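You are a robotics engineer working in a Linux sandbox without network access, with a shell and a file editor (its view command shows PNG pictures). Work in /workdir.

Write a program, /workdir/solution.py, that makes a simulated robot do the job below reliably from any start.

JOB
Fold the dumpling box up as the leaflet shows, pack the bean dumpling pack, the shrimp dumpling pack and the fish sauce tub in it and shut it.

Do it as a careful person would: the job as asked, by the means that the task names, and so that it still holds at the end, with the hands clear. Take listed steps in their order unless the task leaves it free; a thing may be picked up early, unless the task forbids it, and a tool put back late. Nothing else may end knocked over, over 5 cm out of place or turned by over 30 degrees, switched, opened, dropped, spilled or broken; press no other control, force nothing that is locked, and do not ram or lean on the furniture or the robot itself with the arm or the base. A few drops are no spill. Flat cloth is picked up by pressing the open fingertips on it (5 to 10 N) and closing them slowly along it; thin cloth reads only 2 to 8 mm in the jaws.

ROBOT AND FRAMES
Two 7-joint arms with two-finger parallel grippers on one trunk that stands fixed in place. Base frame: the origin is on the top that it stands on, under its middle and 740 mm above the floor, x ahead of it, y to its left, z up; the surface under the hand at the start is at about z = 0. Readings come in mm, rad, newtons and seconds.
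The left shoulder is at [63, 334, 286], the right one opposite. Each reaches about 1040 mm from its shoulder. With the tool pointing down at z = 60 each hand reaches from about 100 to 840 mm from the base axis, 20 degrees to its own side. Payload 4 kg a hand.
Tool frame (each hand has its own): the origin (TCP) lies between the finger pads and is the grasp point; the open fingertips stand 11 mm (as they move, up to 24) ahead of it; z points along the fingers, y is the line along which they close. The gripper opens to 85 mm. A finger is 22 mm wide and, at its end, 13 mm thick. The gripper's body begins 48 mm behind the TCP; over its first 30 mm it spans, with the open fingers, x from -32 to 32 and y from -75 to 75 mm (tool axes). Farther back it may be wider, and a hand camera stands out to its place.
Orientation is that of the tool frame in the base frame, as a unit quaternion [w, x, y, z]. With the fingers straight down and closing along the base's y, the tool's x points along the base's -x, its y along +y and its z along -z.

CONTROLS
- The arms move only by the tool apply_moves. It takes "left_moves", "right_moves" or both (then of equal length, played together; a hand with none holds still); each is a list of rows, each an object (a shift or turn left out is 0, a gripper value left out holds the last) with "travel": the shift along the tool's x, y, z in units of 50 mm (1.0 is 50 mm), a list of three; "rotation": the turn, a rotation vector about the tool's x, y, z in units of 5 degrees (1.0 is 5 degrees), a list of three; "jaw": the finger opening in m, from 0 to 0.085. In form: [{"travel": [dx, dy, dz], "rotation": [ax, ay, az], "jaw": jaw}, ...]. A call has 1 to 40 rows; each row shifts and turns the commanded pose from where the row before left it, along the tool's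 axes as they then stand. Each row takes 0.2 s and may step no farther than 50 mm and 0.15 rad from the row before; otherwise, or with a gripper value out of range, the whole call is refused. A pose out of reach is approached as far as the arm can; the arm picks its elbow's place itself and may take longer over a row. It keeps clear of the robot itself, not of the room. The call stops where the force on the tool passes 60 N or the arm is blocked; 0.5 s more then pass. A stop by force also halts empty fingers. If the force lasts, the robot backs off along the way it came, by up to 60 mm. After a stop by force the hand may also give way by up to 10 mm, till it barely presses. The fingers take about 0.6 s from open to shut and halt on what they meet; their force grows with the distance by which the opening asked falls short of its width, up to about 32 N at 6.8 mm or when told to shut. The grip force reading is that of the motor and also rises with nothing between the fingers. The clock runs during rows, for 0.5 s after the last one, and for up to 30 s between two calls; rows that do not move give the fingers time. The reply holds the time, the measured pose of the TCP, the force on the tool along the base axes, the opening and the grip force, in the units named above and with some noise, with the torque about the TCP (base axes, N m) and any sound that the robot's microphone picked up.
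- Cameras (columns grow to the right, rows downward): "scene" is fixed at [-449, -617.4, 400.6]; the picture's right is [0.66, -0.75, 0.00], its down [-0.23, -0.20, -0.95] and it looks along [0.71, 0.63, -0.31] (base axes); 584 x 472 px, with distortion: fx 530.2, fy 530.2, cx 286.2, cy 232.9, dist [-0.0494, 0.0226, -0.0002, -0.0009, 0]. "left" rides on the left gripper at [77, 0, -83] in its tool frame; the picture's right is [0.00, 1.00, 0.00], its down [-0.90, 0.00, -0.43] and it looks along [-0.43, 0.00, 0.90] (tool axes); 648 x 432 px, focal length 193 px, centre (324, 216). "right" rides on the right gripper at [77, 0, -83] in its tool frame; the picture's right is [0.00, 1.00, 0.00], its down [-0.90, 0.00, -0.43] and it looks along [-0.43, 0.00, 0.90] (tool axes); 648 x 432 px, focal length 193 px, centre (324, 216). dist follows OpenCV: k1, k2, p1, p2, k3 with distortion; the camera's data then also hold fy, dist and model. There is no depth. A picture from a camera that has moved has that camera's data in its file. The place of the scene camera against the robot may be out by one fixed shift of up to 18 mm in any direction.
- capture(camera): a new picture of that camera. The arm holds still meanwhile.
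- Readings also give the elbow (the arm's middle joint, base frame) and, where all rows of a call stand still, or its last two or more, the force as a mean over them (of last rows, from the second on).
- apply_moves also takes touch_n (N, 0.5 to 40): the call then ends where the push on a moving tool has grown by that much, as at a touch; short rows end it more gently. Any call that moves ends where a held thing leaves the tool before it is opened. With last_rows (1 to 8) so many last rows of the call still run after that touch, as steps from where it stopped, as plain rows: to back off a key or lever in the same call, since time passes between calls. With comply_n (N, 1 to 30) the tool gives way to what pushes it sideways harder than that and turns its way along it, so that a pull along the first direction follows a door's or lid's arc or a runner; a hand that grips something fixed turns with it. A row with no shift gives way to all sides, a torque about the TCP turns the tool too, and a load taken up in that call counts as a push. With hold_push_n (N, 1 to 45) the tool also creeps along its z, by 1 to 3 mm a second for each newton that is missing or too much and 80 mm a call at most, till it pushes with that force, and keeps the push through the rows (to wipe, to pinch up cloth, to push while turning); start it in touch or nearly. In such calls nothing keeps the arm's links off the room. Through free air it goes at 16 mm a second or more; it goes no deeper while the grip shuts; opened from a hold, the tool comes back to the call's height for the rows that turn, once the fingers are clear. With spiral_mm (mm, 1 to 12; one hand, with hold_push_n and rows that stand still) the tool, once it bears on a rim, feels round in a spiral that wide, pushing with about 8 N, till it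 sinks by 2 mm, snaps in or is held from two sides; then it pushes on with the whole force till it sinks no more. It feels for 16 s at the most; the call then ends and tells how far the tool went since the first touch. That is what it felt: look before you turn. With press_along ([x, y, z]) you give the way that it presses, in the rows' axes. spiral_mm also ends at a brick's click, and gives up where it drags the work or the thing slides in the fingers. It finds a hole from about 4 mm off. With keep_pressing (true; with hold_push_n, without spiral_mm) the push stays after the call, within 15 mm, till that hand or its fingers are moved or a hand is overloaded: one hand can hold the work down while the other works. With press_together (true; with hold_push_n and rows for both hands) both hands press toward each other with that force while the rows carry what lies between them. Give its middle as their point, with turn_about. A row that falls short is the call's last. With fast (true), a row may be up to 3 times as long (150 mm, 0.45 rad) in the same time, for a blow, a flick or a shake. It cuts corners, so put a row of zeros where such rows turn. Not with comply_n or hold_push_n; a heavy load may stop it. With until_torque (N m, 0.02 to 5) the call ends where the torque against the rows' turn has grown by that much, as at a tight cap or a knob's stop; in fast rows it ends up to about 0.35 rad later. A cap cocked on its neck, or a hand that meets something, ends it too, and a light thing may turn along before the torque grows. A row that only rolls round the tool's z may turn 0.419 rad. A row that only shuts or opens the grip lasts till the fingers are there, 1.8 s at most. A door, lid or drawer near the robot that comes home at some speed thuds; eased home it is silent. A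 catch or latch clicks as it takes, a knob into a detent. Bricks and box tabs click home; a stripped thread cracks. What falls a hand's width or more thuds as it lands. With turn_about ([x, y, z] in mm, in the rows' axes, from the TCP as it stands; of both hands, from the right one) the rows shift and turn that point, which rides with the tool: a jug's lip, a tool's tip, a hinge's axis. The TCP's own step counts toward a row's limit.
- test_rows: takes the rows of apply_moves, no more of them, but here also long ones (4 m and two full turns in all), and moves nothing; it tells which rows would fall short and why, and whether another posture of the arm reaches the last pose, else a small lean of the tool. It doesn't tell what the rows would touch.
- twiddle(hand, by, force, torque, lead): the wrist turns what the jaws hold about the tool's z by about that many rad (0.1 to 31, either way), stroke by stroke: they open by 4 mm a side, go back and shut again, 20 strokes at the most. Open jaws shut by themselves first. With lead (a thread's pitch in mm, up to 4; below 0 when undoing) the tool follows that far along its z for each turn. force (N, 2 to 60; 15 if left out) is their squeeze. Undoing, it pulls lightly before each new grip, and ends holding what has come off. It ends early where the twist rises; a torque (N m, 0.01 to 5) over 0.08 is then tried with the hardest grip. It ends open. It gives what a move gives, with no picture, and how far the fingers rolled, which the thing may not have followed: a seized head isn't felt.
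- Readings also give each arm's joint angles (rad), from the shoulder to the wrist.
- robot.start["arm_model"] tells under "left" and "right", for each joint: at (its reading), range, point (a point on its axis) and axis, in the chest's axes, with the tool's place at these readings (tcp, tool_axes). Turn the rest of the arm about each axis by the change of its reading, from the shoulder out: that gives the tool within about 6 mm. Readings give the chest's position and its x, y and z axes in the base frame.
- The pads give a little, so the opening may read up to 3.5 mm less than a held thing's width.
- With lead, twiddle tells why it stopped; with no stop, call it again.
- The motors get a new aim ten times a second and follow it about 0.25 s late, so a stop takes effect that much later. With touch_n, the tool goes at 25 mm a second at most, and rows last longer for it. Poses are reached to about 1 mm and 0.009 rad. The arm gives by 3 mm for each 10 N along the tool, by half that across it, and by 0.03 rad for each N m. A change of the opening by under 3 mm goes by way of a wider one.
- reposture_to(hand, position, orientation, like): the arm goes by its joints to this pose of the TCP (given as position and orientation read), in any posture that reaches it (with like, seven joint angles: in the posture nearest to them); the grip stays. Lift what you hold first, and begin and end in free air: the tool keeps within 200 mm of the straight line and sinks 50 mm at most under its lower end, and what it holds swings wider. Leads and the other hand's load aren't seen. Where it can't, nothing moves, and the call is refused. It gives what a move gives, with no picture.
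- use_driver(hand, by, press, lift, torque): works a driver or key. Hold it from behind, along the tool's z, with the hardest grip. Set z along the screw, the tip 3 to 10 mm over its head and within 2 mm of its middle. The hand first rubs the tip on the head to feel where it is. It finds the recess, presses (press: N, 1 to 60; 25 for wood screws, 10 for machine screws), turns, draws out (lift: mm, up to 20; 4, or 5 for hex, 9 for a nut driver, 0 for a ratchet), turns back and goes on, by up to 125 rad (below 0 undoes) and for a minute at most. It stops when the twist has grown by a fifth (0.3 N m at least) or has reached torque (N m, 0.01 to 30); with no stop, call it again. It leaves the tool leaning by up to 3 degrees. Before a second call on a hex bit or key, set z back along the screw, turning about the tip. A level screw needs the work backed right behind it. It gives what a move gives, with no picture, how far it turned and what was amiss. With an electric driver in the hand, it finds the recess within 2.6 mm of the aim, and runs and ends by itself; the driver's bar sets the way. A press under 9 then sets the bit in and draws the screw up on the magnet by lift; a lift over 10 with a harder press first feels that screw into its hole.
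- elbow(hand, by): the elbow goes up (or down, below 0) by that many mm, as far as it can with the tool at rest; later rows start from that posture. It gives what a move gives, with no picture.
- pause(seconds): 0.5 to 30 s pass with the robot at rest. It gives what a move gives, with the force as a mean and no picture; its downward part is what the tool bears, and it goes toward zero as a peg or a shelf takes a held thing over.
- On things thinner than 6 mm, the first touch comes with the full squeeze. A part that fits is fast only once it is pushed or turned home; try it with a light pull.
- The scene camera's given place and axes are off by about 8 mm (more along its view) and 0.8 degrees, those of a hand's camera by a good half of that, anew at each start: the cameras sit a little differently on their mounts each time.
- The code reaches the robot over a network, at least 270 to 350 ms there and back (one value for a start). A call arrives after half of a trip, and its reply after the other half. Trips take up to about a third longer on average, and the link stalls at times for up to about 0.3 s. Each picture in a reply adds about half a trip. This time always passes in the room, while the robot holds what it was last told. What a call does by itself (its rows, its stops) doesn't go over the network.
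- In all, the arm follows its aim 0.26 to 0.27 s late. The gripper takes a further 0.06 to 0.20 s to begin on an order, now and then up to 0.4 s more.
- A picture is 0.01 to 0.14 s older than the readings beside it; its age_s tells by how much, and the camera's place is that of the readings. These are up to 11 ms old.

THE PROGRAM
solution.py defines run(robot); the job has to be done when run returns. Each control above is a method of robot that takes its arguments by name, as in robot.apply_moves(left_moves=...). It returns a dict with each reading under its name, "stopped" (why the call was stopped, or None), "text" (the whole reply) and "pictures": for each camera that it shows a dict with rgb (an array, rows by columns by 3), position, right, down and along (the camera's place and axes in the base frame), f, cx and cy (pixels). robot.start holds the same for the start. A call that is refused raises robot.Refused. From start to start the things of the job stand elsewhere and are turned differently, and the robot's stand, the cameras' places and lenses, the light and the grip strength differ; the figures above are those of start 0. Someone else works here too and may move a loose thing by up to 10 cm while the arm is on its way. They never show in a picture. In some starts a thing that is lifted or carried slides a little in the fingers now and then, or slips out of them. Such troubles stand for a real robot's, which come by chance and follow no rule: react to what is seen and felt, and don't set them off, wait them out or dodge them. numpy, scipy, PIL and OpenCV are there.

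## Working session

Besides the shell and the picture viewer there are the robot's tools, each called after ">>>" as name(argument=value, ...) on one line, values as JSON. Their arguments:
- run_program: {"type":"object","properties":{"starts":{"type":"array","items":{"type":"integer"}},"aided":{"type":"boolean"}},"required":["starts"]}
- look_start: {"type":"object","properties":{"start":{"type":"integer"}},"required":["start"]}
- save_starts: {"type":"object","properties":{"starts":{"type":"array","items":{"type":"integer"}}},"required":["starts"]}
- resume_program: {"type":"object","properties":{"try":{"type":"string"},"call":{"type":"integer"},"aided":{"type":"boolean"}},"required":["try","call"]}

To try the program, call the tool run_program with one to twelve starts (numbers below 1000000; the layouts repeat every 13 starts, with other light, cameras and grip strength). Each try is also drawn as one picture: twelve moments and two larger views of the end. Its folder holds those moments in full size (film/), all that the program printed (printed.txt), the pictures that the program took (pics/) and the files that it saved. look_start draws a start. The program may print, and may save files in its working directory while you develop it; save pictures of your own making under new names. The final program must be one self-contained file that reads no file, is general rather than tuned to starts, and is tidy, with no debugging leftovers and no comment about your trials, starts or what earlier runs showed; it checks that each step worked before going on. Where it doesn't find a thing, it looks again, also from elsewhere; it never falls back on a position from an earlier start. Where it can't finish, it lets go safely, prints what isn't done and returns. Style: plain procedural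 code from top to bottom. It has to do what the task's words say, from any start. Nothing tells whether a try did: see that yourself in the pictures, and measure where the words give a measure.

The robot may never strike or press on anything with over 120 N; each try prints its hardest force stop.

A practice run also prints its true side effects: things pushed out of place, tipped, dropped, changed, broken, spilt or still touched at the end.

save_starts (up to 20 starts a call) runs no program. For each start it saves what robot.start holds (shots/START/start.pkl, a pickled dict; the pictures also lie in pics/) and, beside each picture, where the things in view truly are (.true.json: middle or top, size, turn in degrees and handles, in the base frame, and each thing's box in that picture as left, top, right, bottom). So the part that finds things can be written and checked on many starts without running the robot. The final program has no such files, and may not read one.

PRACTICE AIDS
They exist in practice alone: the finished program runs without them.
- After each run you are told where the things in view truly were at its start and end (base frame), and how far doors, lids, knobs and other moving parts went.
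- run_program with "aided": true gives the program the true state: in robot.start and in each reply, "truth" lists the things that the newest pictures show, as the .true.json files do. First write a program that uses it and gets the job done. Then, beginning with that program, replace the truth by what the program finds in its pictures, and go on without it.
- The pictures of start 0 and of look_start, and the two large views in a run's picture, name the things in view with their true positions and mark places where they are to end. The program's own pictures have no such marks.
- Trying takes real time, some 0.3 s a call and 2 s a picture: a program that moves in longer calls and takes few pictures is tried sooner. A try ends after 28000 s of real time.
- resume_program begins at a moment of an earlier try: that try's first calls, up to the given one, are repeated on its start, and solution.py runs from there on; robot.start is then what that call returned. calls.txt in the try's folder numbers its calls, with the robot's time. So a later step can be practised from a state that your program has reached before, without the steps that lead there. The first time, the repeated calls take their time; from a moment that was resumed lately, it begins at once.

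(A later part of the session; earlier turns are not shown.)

>>> run_program(starts=[1041,1044,1047,1033,1021,1027], aided=true)

```text
start 1041: the program ran to its end; ended at 325 s after 117 calls; force stops 1, the hardest at 76 N; side effects: none; picture: runs/080_start1041/film.png
truly, at the start (base frame, mm): dumpling box middle [123.0, 165.0, 1.0], turned -99.0 degrees; bean dumpling pack middle [178.0, -255.0, 9.0], turned 60.0 degrees; dumpling box inside top [127.0, 164.0, 2.0], turned -99.0 degrees; shrimp dumpling pack middle [78.0, -226.0, 9.0], turned 120.0 degrees; fish sauce tub middle [164.0, -104.0, 9.0], turned -105.0 degrees; leaflet middle [355.0, -289.0, 133.0], turned -95.0 degrees; dumpling box tuck flap middle [377.0, 126.0, 1.0], turned to -0.0 degrees (shut 90.0, open 0.0); dumpling box lid middle [295.0, 138.0, 1.0], turned to -0.0 degrees (shut 90.0, open 0.0); dumpling box right lid wing middle [280.0, 36.0, 1.0], turned to 0.0 degrees (shut 90.0, open 0.0); dumpling box left lid wing middle [311.0, 240.0, 1.0], turned to 0.0 degrees (shut 90.0, open 0.0); dumpling box back wall middle [209.0, 151.0, 1.0], turned to -0.0 degrees (shut 90.0, open 0.0); dumpling box right back ear middle [191.0, 46.0, 1.0], turned to 0.0 degrees (shut 90.0, open 0.0); dumpling box left back ear middle [224.0, 258.0, 1.0], turned to 0.0 degrees (shut 90.0, open 0.0); dumpling box right outer wall middle [105.0, 46.0, 1.0], turned to -0.0 degrees (shut 90.0, open 0.0); dumpling box right wall top middle [99.0, 10.0, 1.0], turned to 0.0 degrees (shut 90.0, open 0.0); dumpling box left outer wall middle [141.0, 283.0, 1.0], turned to -0.0 degrees (shut 90.0, open 0.0)
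truly, at the end (base frame, mm): dumpling box middle [358.0, 313.0, 2.0], turned -90.0 degrees; dumpling box inside top [362.0, 313.0, 3.0], turned -90.0 degrees; shrimp dumpling pack middle [78.0, -226.0, 9.0], turned 120.0 degrees; fish sauce tub middle [164.0, -104.0, 9.0], turned -105.0 degrees; dumpling box right lid wing middle [443.0, 209.0, 117.0], turned to -0.5 degrees (shut 90.0, open 0.0); dumpling box right back ear middle [404.0, 229.0, 43.0], turned to 89.6 degrees (shut 90.0, open 0.0); dumpling box left lid wing middle [442.0, 416.0, 117.0], turned to 1.0 degrees (shut 90.0, open 0.0); dumpling box lid middle [442.0, 313.0, 117.0], turned to 25.3 degrees (shut 90.0, open 0.0); dumpling box tuck flap middle [471.0, 313.0, 183.0], turned to -62.5 degrees (shut 90.0, open 0.0); dumpling box right outer wall middle [358.0, 193.0, 2.0], turned to 0.0 degrees (shut 90.0, open 0.0); dumpling box back wall middle [426.0, 313.0, 34.0], turned to 62.4 degrees (shut 90.0, open 0.0); dumpling box left back ear middle [404.0, 394.0, 43.0], turned to 93.6 degrees (shut 90.0, open 0.0); dumpling box right inner wall middle [358.0, 121.0, 2.0], turned to -0.0 degrees (shut 90.0, open 0.0); dumpling box right front ear middle [272.0, 206.0, 1.0], turned to 1.1 degrees (shut 90.0, open 0.0); dumpling box left outer wall middle [358.0, 433.0, 2.0], turned to 0.0 degrees (shut 90.0, open 0.0); dumpling box front wall middle [271.0, 313.0, 1.0], turned to 1.2 degrees (shut 90.0, open 0.0)
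truly, parts that move: dumpling box tuck flap turns from 90 (shut) to 0 (open) degrees: -0 at the start, -130.2 to 0.6 on the way, -62.5 at the end; dumpling box lid turns from 90 (shut) to 0 (open) degrees: -0 at the start, -2.6 to 36.5 on the way, 25.3 at the end; dumpling box right lid wing turns from 90 (shut) to 0 (open) degrees: 0 at the start, -0.5 to 0.5 on the way, -0.5 at the end; dumpling box left lid wing turns from 90 (shut) to 0 (open) degrees: 0 at the start, 0 to 1 on the way, 1 at the end; dumpling box back wall turns from 90 (shut) to 0 (open) degrees: -0 at the start, -0.3 to 87 on the way, 62.4 at the end; dumpling box right back ear turns from 90 (shut) to 0 (open) degrees: 0 at the start, 0 to 172 on the way, 89.6 at the end; dumpling box left back ear turns from 90 (shut) to 0 (open) degrees: 0 at the start, 0 to 172 on the way, 93.6 at the end; dumpling box right outer wall turns from 90 (shut) to 0 (open) degrees: -0 at the start, -0.2 to 0.8 on the way, 0 at the end
Stopped: an arm could not go its way. Not done: raise the back and front walls; lock the side walls; pack the three items; shut the lid

start 1044: the program ran to its end; ended at 353 s after 124 calls; force stops 0; side effects: none; picture: runs/080_start1044/film.png
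truly, at the start (base frame, mm): dumpling box middle [51.0, 159.0, 1.0], turned -54.0 degrees; bean dumpling pack middle [43.0, -212.0, 9.0], turned 77.0 degrees; dumpling box inside top [54.0, 162.0, 2.0], turned -54.0 degrees; shrimp dumpling pack middle [182.0, -133.0, 9.0], turned -177.0 degrees; fish sauce tub middle [148.0, -301.0, 9.0], turned 4.0 degrees; leaflet middle [362.0, -221.0, 133.0], turned -85.0 degrees; dumpling box right lid wing middle [253.0, 178.0, 1.0], turned to 0.0 degrees (shut 90.0, open 0.0); dumpling box right back ear middle [183.0, 123.0, 1.0], turned to 0.0 degrees (shut 90.0, open 0.0); dumpling box right inner wall middle [163.0, 4.0, 1.0], turned to 0.0 degrees (shut 90.0, open 0.0); dumpling box right wall top middle [142.0, 33.0, 1.0], turned to 0.0 degrees (shut 90.0, open 0.0); dumpling box right outer wall middle [121.0, 62.0, 1.0], turned to -0.0 degrees (shut 90.0, open 0.0); dumpling box lid middle [192.0, 261.0, 1.0], turned to -0.0 degrees (shut 90.0, open 0.0)
truly, at the end (base frame, mm): dumpling box middle [211.0, 299.0, 7.0], turned -90.0 degrees; bean dumpling pack middle [43.0, -212.0, 9.0], turned 77.0 degrees; dumpling box inside top [215.0, 299.0, 7.0], turned -90.0 degrees; shrimp dumpling pack middle [182.0, -133.0, 9.0], turned -177.0 degrees; fish sauce tub middle [148.0, -301.0, 9.0], turned 4.0 degrees; dumpling box right back ear middle [296.0, 217.0, 25.0], turned to 92.0 degrees (shut 90.0, open 0.0); dumpling box right outer wall middle [211.0, 179.0, 7.0], turned to 0.1 degrees (shut 90.0, open 0.0); dumpling box back wall middle [299.0, 299.0, 2.0], turned to 7.2 degrees (shut 90.0, open 0.0); dumpling box right wall top middle [211.0, 143.0, 7.0], turned to -0.0 degrees (shut 90.0, open 0.0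); dumpling box right lid wing middle [385.0, 196.0, 3.0], turned to 0.7 degrees (shut 90.0, open 0.0); dumpling box right inner wall middle [211.0, 107.0, 7.0], turned to -0.0 degrees (shut 90.0, open 0.0); dumpling box left back ear middle [297.0, 381.0, 25.0], turned to 93.9 degrees (shut 90.0, open 0.0); dumpling box lid middle [385.0, 299.0, 3.0], turned to -0.3 degrees (shut 90.0, open 0.0); dumpling box right front ear middle [126.0, 192.0, 17.0], turned to 0.1 degrees (shut 90.0, open 0.0); dumpling box front wall middle [125.0, 299.0, 17.0], turned to 1.0 degrees (shut 90.0, open 0.0); dumpling box tuck flap middle [468.0, 299.0, 4.0], turned to 1.0 degrees (shut 90.0, open 0.0)
truly, parts that move: dumpling box right lid wing turns from 90 (shut) to 0 (open) degrees: 0 at the start, 0 to 0.8 on the way, 0.7 at the end; dumpling box right back ear turns from 90 (shut) to 0 (open) degrees: 0 at the start, 0 to 172 on the way, 92 at the end; dumpling box right inner wall turns from 90 (shut) to 0 (open) degrees: 0 at the start, 0 to 0 on the way, -0 at the end; dumpling box right wall top turns from 90 (shut) to 0 (open) degrees: 0 at the start, 0 to 0.1 on the way, -0 at the end; dumpling box right outer wall turns from 90 (shut) to 0 (open) degrees: -0 at the start, -0 to 0.1 on the way, 0.1 at the end; dumpling box lid turns from 90 (shut) to 0 (open) degrees: -0 at the start, -0.3 to 2.2 on the way, -0.3 at the end; dumpling box back wall turns from 90 (shut) to 0 (open) degrees: -0 at the start, -0.1 to 27.5 on the way, 7.2 at the end; dumpling box right front ear turns from 90 (shut) to 0 (open) degrees: -0 at the start, -0 to 0.1 on the way, 0.1 at the end
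Stopped: the box was lost from sight. Not done: raise the back and front walls; lock the side walls; pack the three items; shut the lid

start 1047: the program ran to its end; ended at 1012 s after 361 calls; force stops 0; side effects: none; picture: runs/080_start1047/film.png
truly, at the start (base frame, mm): dumpling box middle [93.0, 166.0, 1.0], turned -87.0 degrees; bean dumpling pack middle [34.0, -218.0, 9.0], turned 121.0 degrees; dumpling box inside top [97.0, 166.0, 2.0], turned -87.0 degrees; shrimp dumpling pack middle [172.0, -230.0, 9.0], turned -20.0 degrees; fish sauce tub middle [198.0, -25.0, 9.0], turned -121.0 degrees; leaflet middle [355.0, -297.0, 133.0], turned -93.0 degrees; dumpling box tuck flap middle [350.0, 180.0, 1.0], turned to -0.0 degrees (shut 90.0, open 0.0); dumpling box lid middle [267.0, 175.0, 1.0], turned to -0.0 degrees (shut 90.0, open 0.0); dumpling box left lid wing middle [262.0, 278.0, 1.0], turned to 0.0 degrees (shut 90.0, open 0.0); dumpling box right lid wing middle [273.0, 72.0, 1.0], turned to 0.0 degrees (shut 90.0, open 0.0); dumpling box back wall middle [181.0, 171.0, 1.0], turned to -0.0 degrees (shut 90.0, open 0.0); dumpling box left back ear middle [173.0, 277.0, 1.0], turned to 0.0 degrees (shut 90.0, open 0.0); dumpling box right back ear middle [185.0, 64.0, 1.0], turned to 0.0 degrees (shut 90.0, open 0.0)
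truly, at the end (base frame, mm): dumpling box left wall top middle [440.0, 422.0, 69.0], turned to 89.3 degrees (shut 90.0, open 0.0); dumpling box lid middle [444.0, 338.0, 68.0], turned to 91.5 degrees (shut 90.0, open 0.0); dumpling box left lid wing middle [442.0, 412.0, 43.0], turned to 97.7 degrees (shut 90.0, open 0.0); dumpling box tuck flap middle [392.0, 337.0, 36.0], turned to 88.1 degrees (shut 90.0, open 0.0); dumpling box front wall middle [389.0, 337.0, 35.0], turned to 90.1 degrees (shut 90.0, open 0.0); dumpling box left inner wall middle [440.0, 419.0, 36.0], turned to 90.0 degrees (shut 90.0, open 0.0); dumpling box left outer wall middle [440.0, 424.0, 35.0], turned to 89.6 degrees (shut 90.0, open 0.0); dumpling box right wall top middle [445.0, 255.0, 69.0], turned to 88.9 degrees (shut 90.0, open 0.0); dumpling box back wall middle [496.0, 340.0, 35.0], turned to 89.4 degrees (shut 90.0, open 0.0); dumpling box right lid wing middle [446.0, 264.0, 43.0], turned to 97.7 degrees (shut 90.0, open 0.0); dumpling box right inner wall middle [445.0, 257.0, 36.0], turned to 90.5 degrees (shut 90.0, open 0.0); dumpling box right outer wall middle [445.0, 252.0, 35.0], turned to 89.6 degrees (shut 90.0, open 0.0)
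truly, parts that move: dumpling box tuck flap turns from 90 (shut) to 0 (open) degrees: -0 at the start, -0 to 113.2 on the way, 88.1 at the end; dumpling box lid turns from 90 (shut) to 0 (open) degrees: -0 at the start, -1.8 to 91.5 on the way, 91.5 at the end; dumpling box left lid wing turns from 90 (shut) to 0 (open) degrees: 0 at the start, 0 to 172 on the way, 97.7 at the end; dumpling box right lid wing turns from 90 (shut) to 0 (open) degrees: 0 at the start, -0.8 to 172 on the way, 97.7 at the end; dumpling box back wall turns from 90 (shut) to 0 (open) degrees: -0 at the start, -0.1 to 90.1 on the way, 89.4 at the end; dumpling box left back ear turns from 90 (shut) to 0 (open) degrees: 0 at the start, 0 to 172 on the way, 89.5 at the end; dumpling box right back ear turns from 90 (shut) to 0 (open) degrees: 0 at the start, 0 to 172 on the way, 89.5 at the end; dumpling box right inner wall turns from 90 (shut) to 0 (open) degrees: 0 at the start, 0 to 106.2 on the way, 90.5 at the end
The box is folded, packed and shut.

start 1033: the program ran to its end; ended at 1081 s after 376 calls; force stops 0; side effects: none; picture: runs/080_start1033/film.png
truly, at the start (base frame, mm): dumpling box middle [188.0, 171.0, 1.0], turned -80.0 degrees; bean dumpling pack middle [177.0, -291.0, 9.0], turned 169.0 degrees; dumpling box inside top [192.0, 172.0, 2.0], turned -80.0 degrees; shrimp dumpling pack middle [179.0, -102.0, 9.0], turned 48.0 degrees; fish sauce tub middle [183.0, -201.0, 9.0], turned 3.0 degrees; leaflet middle [380.0, -281.0, 133.0], turned -92.0 degrees; dumpling box right lid wing middle [377.0, 99.0, 1.0], turned to 0.0 degrees (shut 90.0, open 0.0); dumpling box right back ear middle [290.0, 80.0, 1.0], turned to 0.0 degrees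 (shut 90.0, open 0.0); dumpling box lid middle [359.0, 201.0, 1.0], turned to -0.0 degrees (shut 90.0, open 0.0); dumpling box back wall middle [274.0, 186.0, 1.0], turned to -0.0 degrees (shut 90.0, open 0.0); dumpling box tuck flap middle [441.0, 215.0, 1.0], turned to -0.0 degrees (shut 90.0, open 0.0); dumpling box right outer wall middle [208.0, 53.0, 1.0], turned to -0.0 degrees (shut 90.0, open 0.0); dumpling box right wall top middle [214.0, 17.0, 1.0], turned to 0.0 degrees (shut 90.0, open 0.0); dumpling box right inner wall middle [220.0, -18.0, 1.0], turned to 0.0 degrees (shut 90.0, open 0.0); dumpling box left lid wing middle [342.0, 302.0, 1.0], turned to 0.0 degrees (shut 90.0, open 0.0); dumpling box left back ear middle [254.0, 291.0, 1.0], turned to 0.0 degrees (shut 90.0, open 0.0)
truly, at the end (base frame, mm): dumpling box left wall top middle [445.0, 431.0, 69.0], turned to 91.0 degrees (shut 90.0, open 0.0); dumpling box lid middle [446.0, 347.0, 69.0], turned to 90.6 degrees (shut 90.0, open 0.0); dumpling box left lid wing middle [446.0, 421.0, 43.0], turned to 97.4 degrees (shut 90.0, open 0.0); dumpling box tuck flap middle [394.0, 347.0, 37.0], turned to 89.0 degrees (shut 90.0, open 0.0); dumpling box front wall middle [391.0, 347.0, 35.0], turned to 89.3 degrees (shut 90.0, open 0.0); dumpling box left inner wall middle [445.0, 428.0, 36.0], turned to 88.4 degrees (shut 90.0, open 0.0); dumpling box left outer wall middle [445.0, 433.0, 35.0], turned to 89.6 degrees (shut 90.0, open 0.0); dumpling box right wall top middle [445.0, 264.0, 69.0], turned to 88.2 degrees (shut 90.0, open 0.0); dumpling box back wall middle [499.0, 347.0, 35.0], turned to 89.9 degrees (shut 90.0, open 0.0); dumpling box right lid wing middle [446.0, 273.0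, 43.0], turned to 97.4 degrees (shut 90.0, open 0.0); dumpling box right inner wall middle [445.0, 266.0, 36.0], turned to 91.2 degrees (shut 90.0, open 0.0); dumpling box right outer wall middle [445.0, 261.0, 35.0], turned to 89.6 degrees (shut 90.0, open 0.0)
truly, parts that move: dumpling box right lid wing turns from 90 (shut) to 0 (open) degrees: 0 at the start, 0 to 172 on the way, 97.4 at the end; dumpling box right back ear turns from 90 (shut) to 0 (open) degrees: 0 at the start, 0 to 172 on the way, 89.5 at the end; dumpling box lid turns from 90 (shut) to 0 (open) degrees: -0 at the start, -1.6 to 90.6 on the way, 90.6 at the end; dumpling box back wall turns from 90 (shut) to 0 (open) degrees: -0 at the start, -0.1 to 90.1 on the way, 89.9 at the end; dumpling box tuck flap turns from 90 (shut) to 0 (open) degrees: -0 at the start, -0 to 109.6 on the way, 89 at the end; dumpling box right outer wall turns from 90 (shut) to 0 (open) degrees: -0 at the start, -1 to 90.4 on the way, 89.6 at the end; dumpling box right wall top turns from 90 (shut) to 0 (open) degrees: 0 at the start, -0.1 to 103.1 on the way, 88.2 at the end; dumpling box right inner wall turns from 90 (shut) to 0 (open) degrees: 0 at the start, -0.2 to 106.6 on the way, 91.2 at the end
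The box is folded, packed and shut.

start 1021: the program ran to its end; ended at 899 s after 343 calls; force stops 0; side effects: none; picture: runs/080_start1021/film.png
truly, at the start (base frame, mm): dumpling box middle [93.0, 166.0, 1.0], turned -87.0 degrees; bean dumpling pack middle [34.0, -218.0, 9.0], turned 121.0 degrees; shrimp dumpling pack middle [172.0, -230.0, 9.0], turned -20.0 degrees; fish sauce tub middle [198.0, -25.0, 9.0], turned -121.0 degrees; leaflet middle [355.0, -291.0, 133.0], turned -93.0 degrees; dumpling box tuck flap middle [350.0, 180.0, 1.0], turned to -0.0 degrees (shut 90.0, open 0.0); dumpling box lid middle [267.0, 175.0, 1.0], turned to -0.0 degrees (shut 90.0, open 0.0); dumpling box left lid wing middle [262.0, 278.0, 1.0], turned to 0.0 degrees (shut 90.0, open 0.0); dumpling box right lid wing middle [273.0, 72.0, 1.0], turned to 0.0 degrees (shut 90.0, open 0.0); dumpling box back wall middle [181.0, 171.0, 1.0], turned to -0.0 degrees (shut 90.0, open 0.0); dumpling box left back ear middle [173.0, 277.0, 1.0], turned to 0.0 degrees (shut 90.0, open 0.0); dumpling box right back ear middle [185.0, 64.0, 1.0], turned to 0.0 degrees (shut 90.0, open 0.0)
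truly, at the end (base frame, mm): dumpling box left wall top middle [445.0, 427.0, 69.0], turned to 89.5 degrees (shut 90.0, open 0.0); dumpling box lid middle [446.0, 344.0, 69.0], turned to 90.6 degrees (shut 90.0, open 0.0); dumpling box left lid wing middle [446.0, 417.0, 43.0], turned to 99.7 degrees (shut 90.0, open 0.0); dumpling box tuck flap middle [394.0, 344.0, 37.0], turned to 89.0 degrees (shut 90.0, open 0.0); dumpling box front wall middle [391.0, 344.0, 35.0], turned to 90.1 degrees (shut 90.0, open 0.0); dumpling box left inner wall middle [445.0, 425.0, 36.0], turned to 89.9 degrees (shut 90.0, open 0.0); dumpling box left outer wall middle [445.0, 430.0, 35.0], turned to 89.6 degrees (shut 90.0, open 0.0); dumpling box right wall top middle [445.0, 260.0, 69.0], turned to 89.2 degrees (shut 90.0, open 0.0); dumpling box back wall middle [499.0, 344.0, 35.0], turned to 89.7 degrees (shut 90.0, open 0.0); dumpling box right lid wing middle [446.0, 269.0, 43.0], turned to 96.4 degrees (shut 90.0, open 0.0); dumpling box right inner wall middle [445.0, 263.0, 36.0], turned to 90.2 degrees (shut 90.0, open 0.0); dumpling box right outer wall middle [445.0, 258.0, 35.0], turned to 89.6 degrees (shut 90.0, open 0.0)
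truly, parts that move: dumpling box tuck flap turns from 90 (shut) to 0 (open) degrees: -0 at the start, -0 to 113.1 on the way, 89 at the end; dumpling box lid turns from 90 (shut) to 0 (open) degrees: -0 at the start, -1.7 to 90.6 on the way, 90.6 at the end; dumpling box left lid wing turns from 90 (shut) to 0 (open) degrees: 0 at the start, 0 to 172 on the way, 99.7 at the end; dumpling box right lid wing turns from 90 (shut) to 0 (open) degrees: 0 at the start, 0 to 172 on the way, 96.4 at the end; dumpling box back wall turns from 90 (shut) to 0 (open) degrees: -0 at the start, -0.1 to 90.1 on the way, 89.7 at the end; dumpling box left back ear turns from 90 (shut) to 0 (open) degrees: 0 at the start, 0 to 172 on the way, 89.5 at the end; dumpling box right back ear turns from 90 (shut) to 0 (open) degrees: 0 at the start, 0 to 172 on the way, 89.5 at the end; dumpling box right inner wall turns from 90 (shut) to 0 (open) degrees: 0 at the start, 0 to 104.6 on the way, 90.2 at the end
The box is folded, packed and shut.

start 1027: the program ran to its end; ended at 1119 s after 382 calls; force stops 0; side effects: none; picture: runs/080_start1027/film.png
truly, at the start (base frame, mm): dumpling box middle [168.0, 161.0, 1.0], turned -90.0 degrees; bean dumpling pack middle [183.0, -280.0, 9.0], turned 75.0 degrees; dumpling box inside top [172.0, 161.0, 2.0], turned -90.0 degrees; shrimp dumpling pack middle [122.0, -185.0, 9.0], turned 179.0 degrees; fish sauce tub middle [15.0, -201.0, 9.0], turned -102.0 degrees; leaflet middle [398.0, -230.0, 133.0], turned -89.0 degrees; dumpling box right lid wing middle [342.0, 58.0, 1.0], turned to 0.0 degrees (shut 90.0, open 0.0); dumpling box lid middle [341.0, 161.0, 1.0], turned to -0.0 degrees (shut 90.0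, open 0.0); dumpling box tuck flap middle [425.0, 162.0, 1.0], turned to -0.0 degrees (shut 90.0, open 0.0); dumpling box right back ear middle [254.0, 54.0, 1.0], turned to 0.0 degrees (shut 90.0, open 0.0); dumpling box back wall middle [255.0, 161.0, 1.0], turned to -0.0 degrees (shut 90.0, open 0.0); dumpling box left lid wing middle [342.0, 264.0, 1.0], turned to 0.0 degrees (shut 90.0, open 0.0); dumpling box right outer wall middle [168.0, 41.0, 1.0], turned to -0.0 degrees (shut 90.0, open 0.0); dumpling box right wall top middle [168.0, 4.0, 1.0], turned to 0.0 degrees (shut 90.0, open 0.0); dumpling box left back ear middle [253.0, 268.0, 1.0], turned to 0.0 degrees (shut 90.0, open 0.0); dumpling box right inner wall middle [168.0, -32.0, 1.0], turned to 0.0 degrees (shut 90.0, open 0.0)
truly, at the end (base frame, mm): dumpling box left wall top middle [444.0, 429.0, 69.0], turned to 90.4 degrees (shut 90.0, open 0.0); dumpling box lid middle [446.0, 345.0, 68.0], turned to 92.0 degrees (shut 90.0, open 0.0); dumpling box left lid wing middle [446.0, 419.0, 43.0], turned to 98.2 degrees (shut 90.0, open 0.0); dumpling box tuck flap middle [393.0, 345.0, 36.0], turned to 87.4 degrees (shut 90.0, open 0.0); dumpling box front wall middle [390.0, 345.0, 35.0], turned to 88.9 degrees (shut 90.0, open 0.0); dumpling box left inner wall middle [444.0, 426.0, 36.0], turned to 89.0 degrees (shut 90.0, open 0.0); dumpling box left outer wall middle [444.0, 431.0, 35.0], turned to 89.6 degrees (shut 90.0, open 0.0); dumpling box right wall top middle [444.0, 261.0, 69.0], turned to 89.8 degrees (shut 90.0, open 0.0); dumpling box back wall middle [498.0, 345.0, 35.0], turned to 89.1 degrees (shut 90.0, open 0.0); dumpling box right lid wing middle [447.0, 271.0, 43.0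], turned to 97.7 degrees (shut 90.0, open 0.0); dumpling box right inner wall middle [444.0, 264.0, 36.0], turned to 89.5 degrees (shut 90.0, open 0.0); dumpling box right outer wall middle [444.0, 259.0, 35.0], turned to 89.6 degrees (shut 90.0, open 0.0); leaflet middle [398.0, -230.0, 133.0], turned -89.0 degrees
truly, parts that move: dumpling box right lid wing turns from 90 (shut) to 0 (open) degrees: 0 at the start, 0 to 172 on the way, 97.7 at the end; dumpling box lid turns from 90 (shut) to 0 (open) degrees: -0 at the start, -3.1 to 92 on the way, 92 at the end; dumpling box tuck flap turns from 90 (shut) to 0 (open) degrees: -0 at the start, -0.7 to 113.2 on the way, 87.4 at the end; dumpling box right back ear turns from 90 (shut) to 0 (open) degrees: 0 at the start, 0 to 172 on the way, 89.5 at the end; dumpling box back wall turns from 90 (shut) to 0 (open) degrees: -0 at the start, -0.1 to 90.1 on the way, 89.1 at the end; dumpling box left lid wing turns from 90 (shut) to 0 (open) degrees: 0 at the start, 0 to 172 on the way, 98.2 at the end; dumpling box right outer wall turns from 90 (shut) to 0 (open) degrees: -0 at the start, -0 to 90.4 on the way, 89.6 at the end; dumpling box right wall top turns from 90 (shut) to 0 (open) degrees: 0 at the start, 0 to 101.7 on the way, 89.8 at the end
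The box is folded, packed and shut.
```

```bash
cd /workdir && ls && wc -l src/*.py
```

```text
dev
pics
runs
shots
solution.py
src
start0
tmp
   62 src/a_head.py
  171 src/b_motion.py
  243 src/c_vision.py
  363 src/d_fold.py
  223 src/e_pack.py
  138 src/f_shut.py
   36 src/y_run.py
   90 src/z_dev.py
 1326 total
```

```bash
cd /workdir && cat src/a_head.py src/b_motion.py
```

```text
"""Folds the dumpling box, packs it and shuts it.

The wall behind the table serves as a third hand: the box is folded against it.
Lengths are in mm and angles in degrees. A hand's pose is [x, y, z, spin, lean x, lean y]: spin is the turn about
the upright (0: camera toward -x) and the lean is that of the wrist. Places on the box are (u, v, z), from the
middle of its floor, with u toward the lid and v to the left.
"""
import cv2
import numpy as np
from scipy.ndimage import map_coordinates
from scipy.optimize import least_squares
from scipy.spatial.transform import Rotation

SIGN = {'left': 1, 'right': -1}
OTHER = {'left': 'right', 'right': 'left'}
FORWARD = {'left': 360, 'right': 0}  # the spin at which a hand's camera looks toward the wall
ITEMS = {'bean dumpling pack': (70, 54), 'shrimp dumpling pack': (70, 54), 'fish sauce tub': (44, 44)}
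ITEM_HEIGHT = 18
CARRY = 60           # the height at which items are carried, so that one that slips does not fall far
PITCH = 2.0          # the grid on which the table is searched for items
DOWN = np.diag([-1.0, 1.0, -1.0])
SHOULDER = np.array([60.0, 330.0, 286.0])
LEAFLET = (225, 70)  # its stand keeps within this distance of the wall, and to the right of this y
TABLE_EDGE = -70     # the x at which the table begins
TIP = 24             # how far the shut fingertips stand ahead of the tool's point

STATE = {}           # the robot, its last reply, the clicks heard and the wall's x
AIM = {}             # each hand's commanded pose
BOX = np.zeros(3)    # the box's x, y and turn
FOLDS = {}           # the angle of each panel that has been folded
SEEN = {}            # where each item that is still to be packed was last seen
PACKED = []          # the items that are in the box
MOUNT = np.zeros(6)  # how the left camera is off its given place and axes


def vec(*values):
    return np.array(values, float)


def sin(angle):
    return np.sin(np.radians(angle))


def cos(angle):
    return np.cos(np.radians(angle))


def turn(angle):
    return np.array([[cos(angle), -sin(angle)], [sin(angle), cos(angle)]])


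def rotation(*vector):
    return Rotation.from_rotvec(np.radians(vector)).as_matrix()


def wrap(angle, period=360):
    return (angle + period / 2) % period - period / 2


def require(condition, fault):
    if not condition:
        raise RuntimeError(fault)


# ---------------------------------------------------------------- arms

def axes(pose):
    return rotation(-pose[5], pose[4], 0) @ rotation(0, 0, pose[3]) @ DOWN


def pose_of(position, frame, near_spin):
    up = -frame[:, 2]
    slope = np.hypot(up[0], up[1])
    lean = up[:2] / max(slope, 1e-9) * np.degrees(np.arctan2(slope, up[2]))
    level = rotation(lean[1], -lean[0], 0) @ frame @ DOWN
    return np.r_[position, near_spin + wrap(np.degrees(np.arctan2(level[1, 0], level[0, 0])) - near_spin), lean]


def backed(pose, distance):
    """The pose drawn back along the fingers."""
    return np.r_[pose[:3] - distance * axes(pose)[:, 2], pose[3:]]


def moved(pose, x=0, y=0, z=0):
    return pose + vec(x, y, z, 0, 0, 0)


def at(u, v, z, spin=0, lean_u=0, lean_v=0, place=BOX):
    """The pose that has the tool's point at this spot of the box, or of another place."""
    return np.r_[place[:2] + turn(place[2]) @ [u, v], z, spin + place[2], turn(place[2]) @ [lean_u, lean_v]]


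def tip_length(jaw):
    """The fingertips come forward as the jaws shut."""
    return TIP - 13 * (jaw / 85) ** 2.3


def tip_at(*spot, jaw=0, place=BOX):
    return backed(at(*spot, place=place), tip_length(jaw))


def touching(spot, normal, *attitude):
    """The pose in which the shut fingertips lie on a face of the box that has this outward normal."""
    reach = abs(normal @ axes(vec(0, 0, 0, *attitude))[:, :2]) @ [11, 13]
    return tip_at(*spot + reach * normal, *attitude)


def wrist_from_shoulder(hand, pose):
    """How far the wrist is from the shoulder, and in which direction."""
    x, y, z = backed(pose, 310)[:3] - SHOULDER * [1, SIGN[hand], 1]
    return np.linalg.norm([x, y, z]), np.degrees(np.arctan2(y, x))


def call(control, **arguments):
    STATE['reply'] = getattr(STATE['robot'], control)(**arguments)
    STATE['clicks'] += STATE['reply']['text'].count('click')
    trace_call(control)  #DEV
    return STATE['reply']


def measured(hand):
    w, x, y, z = STATE['reply'][hand + '_orientation']
    joints = np.degrees(STATE['reply'][hand + '_joint angles'])
    near_spin = SIGN[hand] * (180 - joints[0] + joints[2] - joints[4] * cos(joints[5]) - joints[6])
    return pose_of(STATE['reply'][hand + '_position'], Rotation.from_quat([x, y, z, w]).as_matrix(), near_spin)


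def force(hand):
    return vec(*(STATE['reply'].get(hand + '_mean force') or STATE['reply'][hand + '_wrist_force']))


def gap(hand):
    return STATE['reply'][hand + '_finger_gap']


def row(start, end):
    frame = axes(start)
    return {'travel': (frame.T @ (end[:3] - start[:3]) / 50).tolist(),
            'rotation': (Rotation.from_matrix(frame.T @ axes(end)).as_rotvec(degrees=True) / 5).tolist()}


def in_steps(ways, step, rest):
    """Cuts the hands' ways into equally many short steps, and adds some that stand still."""
    corners = np.stack([np.vstack([AIM[hand], way]) for hand, way in ways.items()], 1)
    poses = []
    for start, end in zip(corners, corners[1:]):
        length, angle = np.linalg.norm((end - start).reshape(-1, 2, 3), axis=2).max(0)
        poses += list(np.linspace(start, end, 1 + int(np.ceil(max(length / step, angle / 8, 1))))[1:])
    return np.array(poses + poses[-1:] * rest)


def move(ways, jaw=None, step=40, rest=2, **options):
    """Takes one hand or both along their ways. Gives False where a touch that was asked for ended the move."""
    poses = in_steps(ways, step, rest)
    check_way(ways, poses, jaw)  #DEV
    while len(poses):
        rows = {}
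        for hand, way in zip(ways, poses[:40].transpose(1, 0, 2)):
            rows[hand + '_moves'] = [row(start, end) for start, end in zip([AIM[hand], *way], way)]
            if jaw is not None:
                rows[hand + '_moves'][0]['jaw'] = jaw / 1000
        reply = call('apply_moves', **rows, **options)
        if not reply['stopped'] and 'out of reach' not in reply['text']:
            AIM.update(zip(ways, poses[:40][-1]))
            poses = poses[40:]
            continue
        AIM.update({hand: measured(hand) for hand in ways})
        if 'held thing' not in str(reply['stopped']):
            require(reply['stopped'] and options, 'an arm could not go its way')
            return False
        nearest = np.argmin(np.linalg.norm(poses[:40] - [AIM[hand] for hand in ways], axis=(1, 2)))
        poses = in_steps(dict(zip(ways, poses[nearest:].transpose(1, 0, 2))), step, 0)
    for hand in ways:
        if rest > 1 and np.linalg.norm(force(hand)) < 1.5:
            AIM[hand] = moved(AIM[hand], *0.4 * (measured(hand) - AIM[hand])[:3])
    return True


def go(hand, way, **options):
    return move({hand: way}, **options)


def shift(hand, x=0, y=0, z=0, **options):
    return go(hand, moved(AIM[hand], x, y, z), **options)


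def grip(hand, jaw):
    go(hand, AIM[hand], jaw=jaw, rest=4)


def reachable(hand, way):
    """Whether the hand can go that way without meeting the robot itself."""
    way = [*np.linspace(AIM[hand], way[0], 4), *way[1:]]
    rows = [row(start, end) for start, end in zip(way, way[1:])]
    return 'fall short' not in STATE['robot'].test_rows(**{hand + '_moves': rows})['text']


def take_posture(hand, pose):
    """Goes to the pose with the elbow up and the wrist's roll at the pose's spin."""
    heading = wrist_from_shoulder(hand, pose)[1]
    like = np.radians([-SIGN[hand] * heading, 23, 0, 103, 0, 52, 180 - SIGN[hand] * (pose[3] - heading)])
    x, y, z, w = Rotation.from_matrix(axes(pose)).as_quat()
    reply = call('reposture_to', hand=hand, position=pose[:3].tolist(), orientation=[w, x, y, z], like=like.tolist())
    require(not reply['stopped'], 'an arm could not take its working posture')
    AIM[hand] = pose


def bear(hand, direction, newtons, first=0, most=10):
    """Goes on in that direction till the hand pushes with about that force, and gives the force."""
    direction = vec(*direction)
    stiffness = 3.0 if direction[2] else 1.7
    step, gone = first, 0
    for _ in range(6):
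        shift(hand, *direction * step, step=5, rest=3)
        gone += step
        push = -force(hand) @ direction
        if abs(push - newtons) < 0.5 + 0.2 * newtons or gone >= most:
            break
        step = min(np.clip((newtons - push) / stiffness, -4, 4) + 0.7 * (push < 0.8), most - gone)
    return push


def press(hand, pose, newtons):
    """Sets the fingertips on the card and presses it to the table."""
    go(hand, moved(pose, z=14))
    go(hand, pose, step=6, rest=0)
    require(bear(hand, (0, 0, -1), newtons, newtons / 3, 14) > newtons / 3, 'the fingers found nothing to press on')


def look(hand='left'):
    reply = STATE['robot'].capture(camera=hand)
    trace_picture(reply)  #DEV
    return make_view(reply['pictures'][hand], hand)
```

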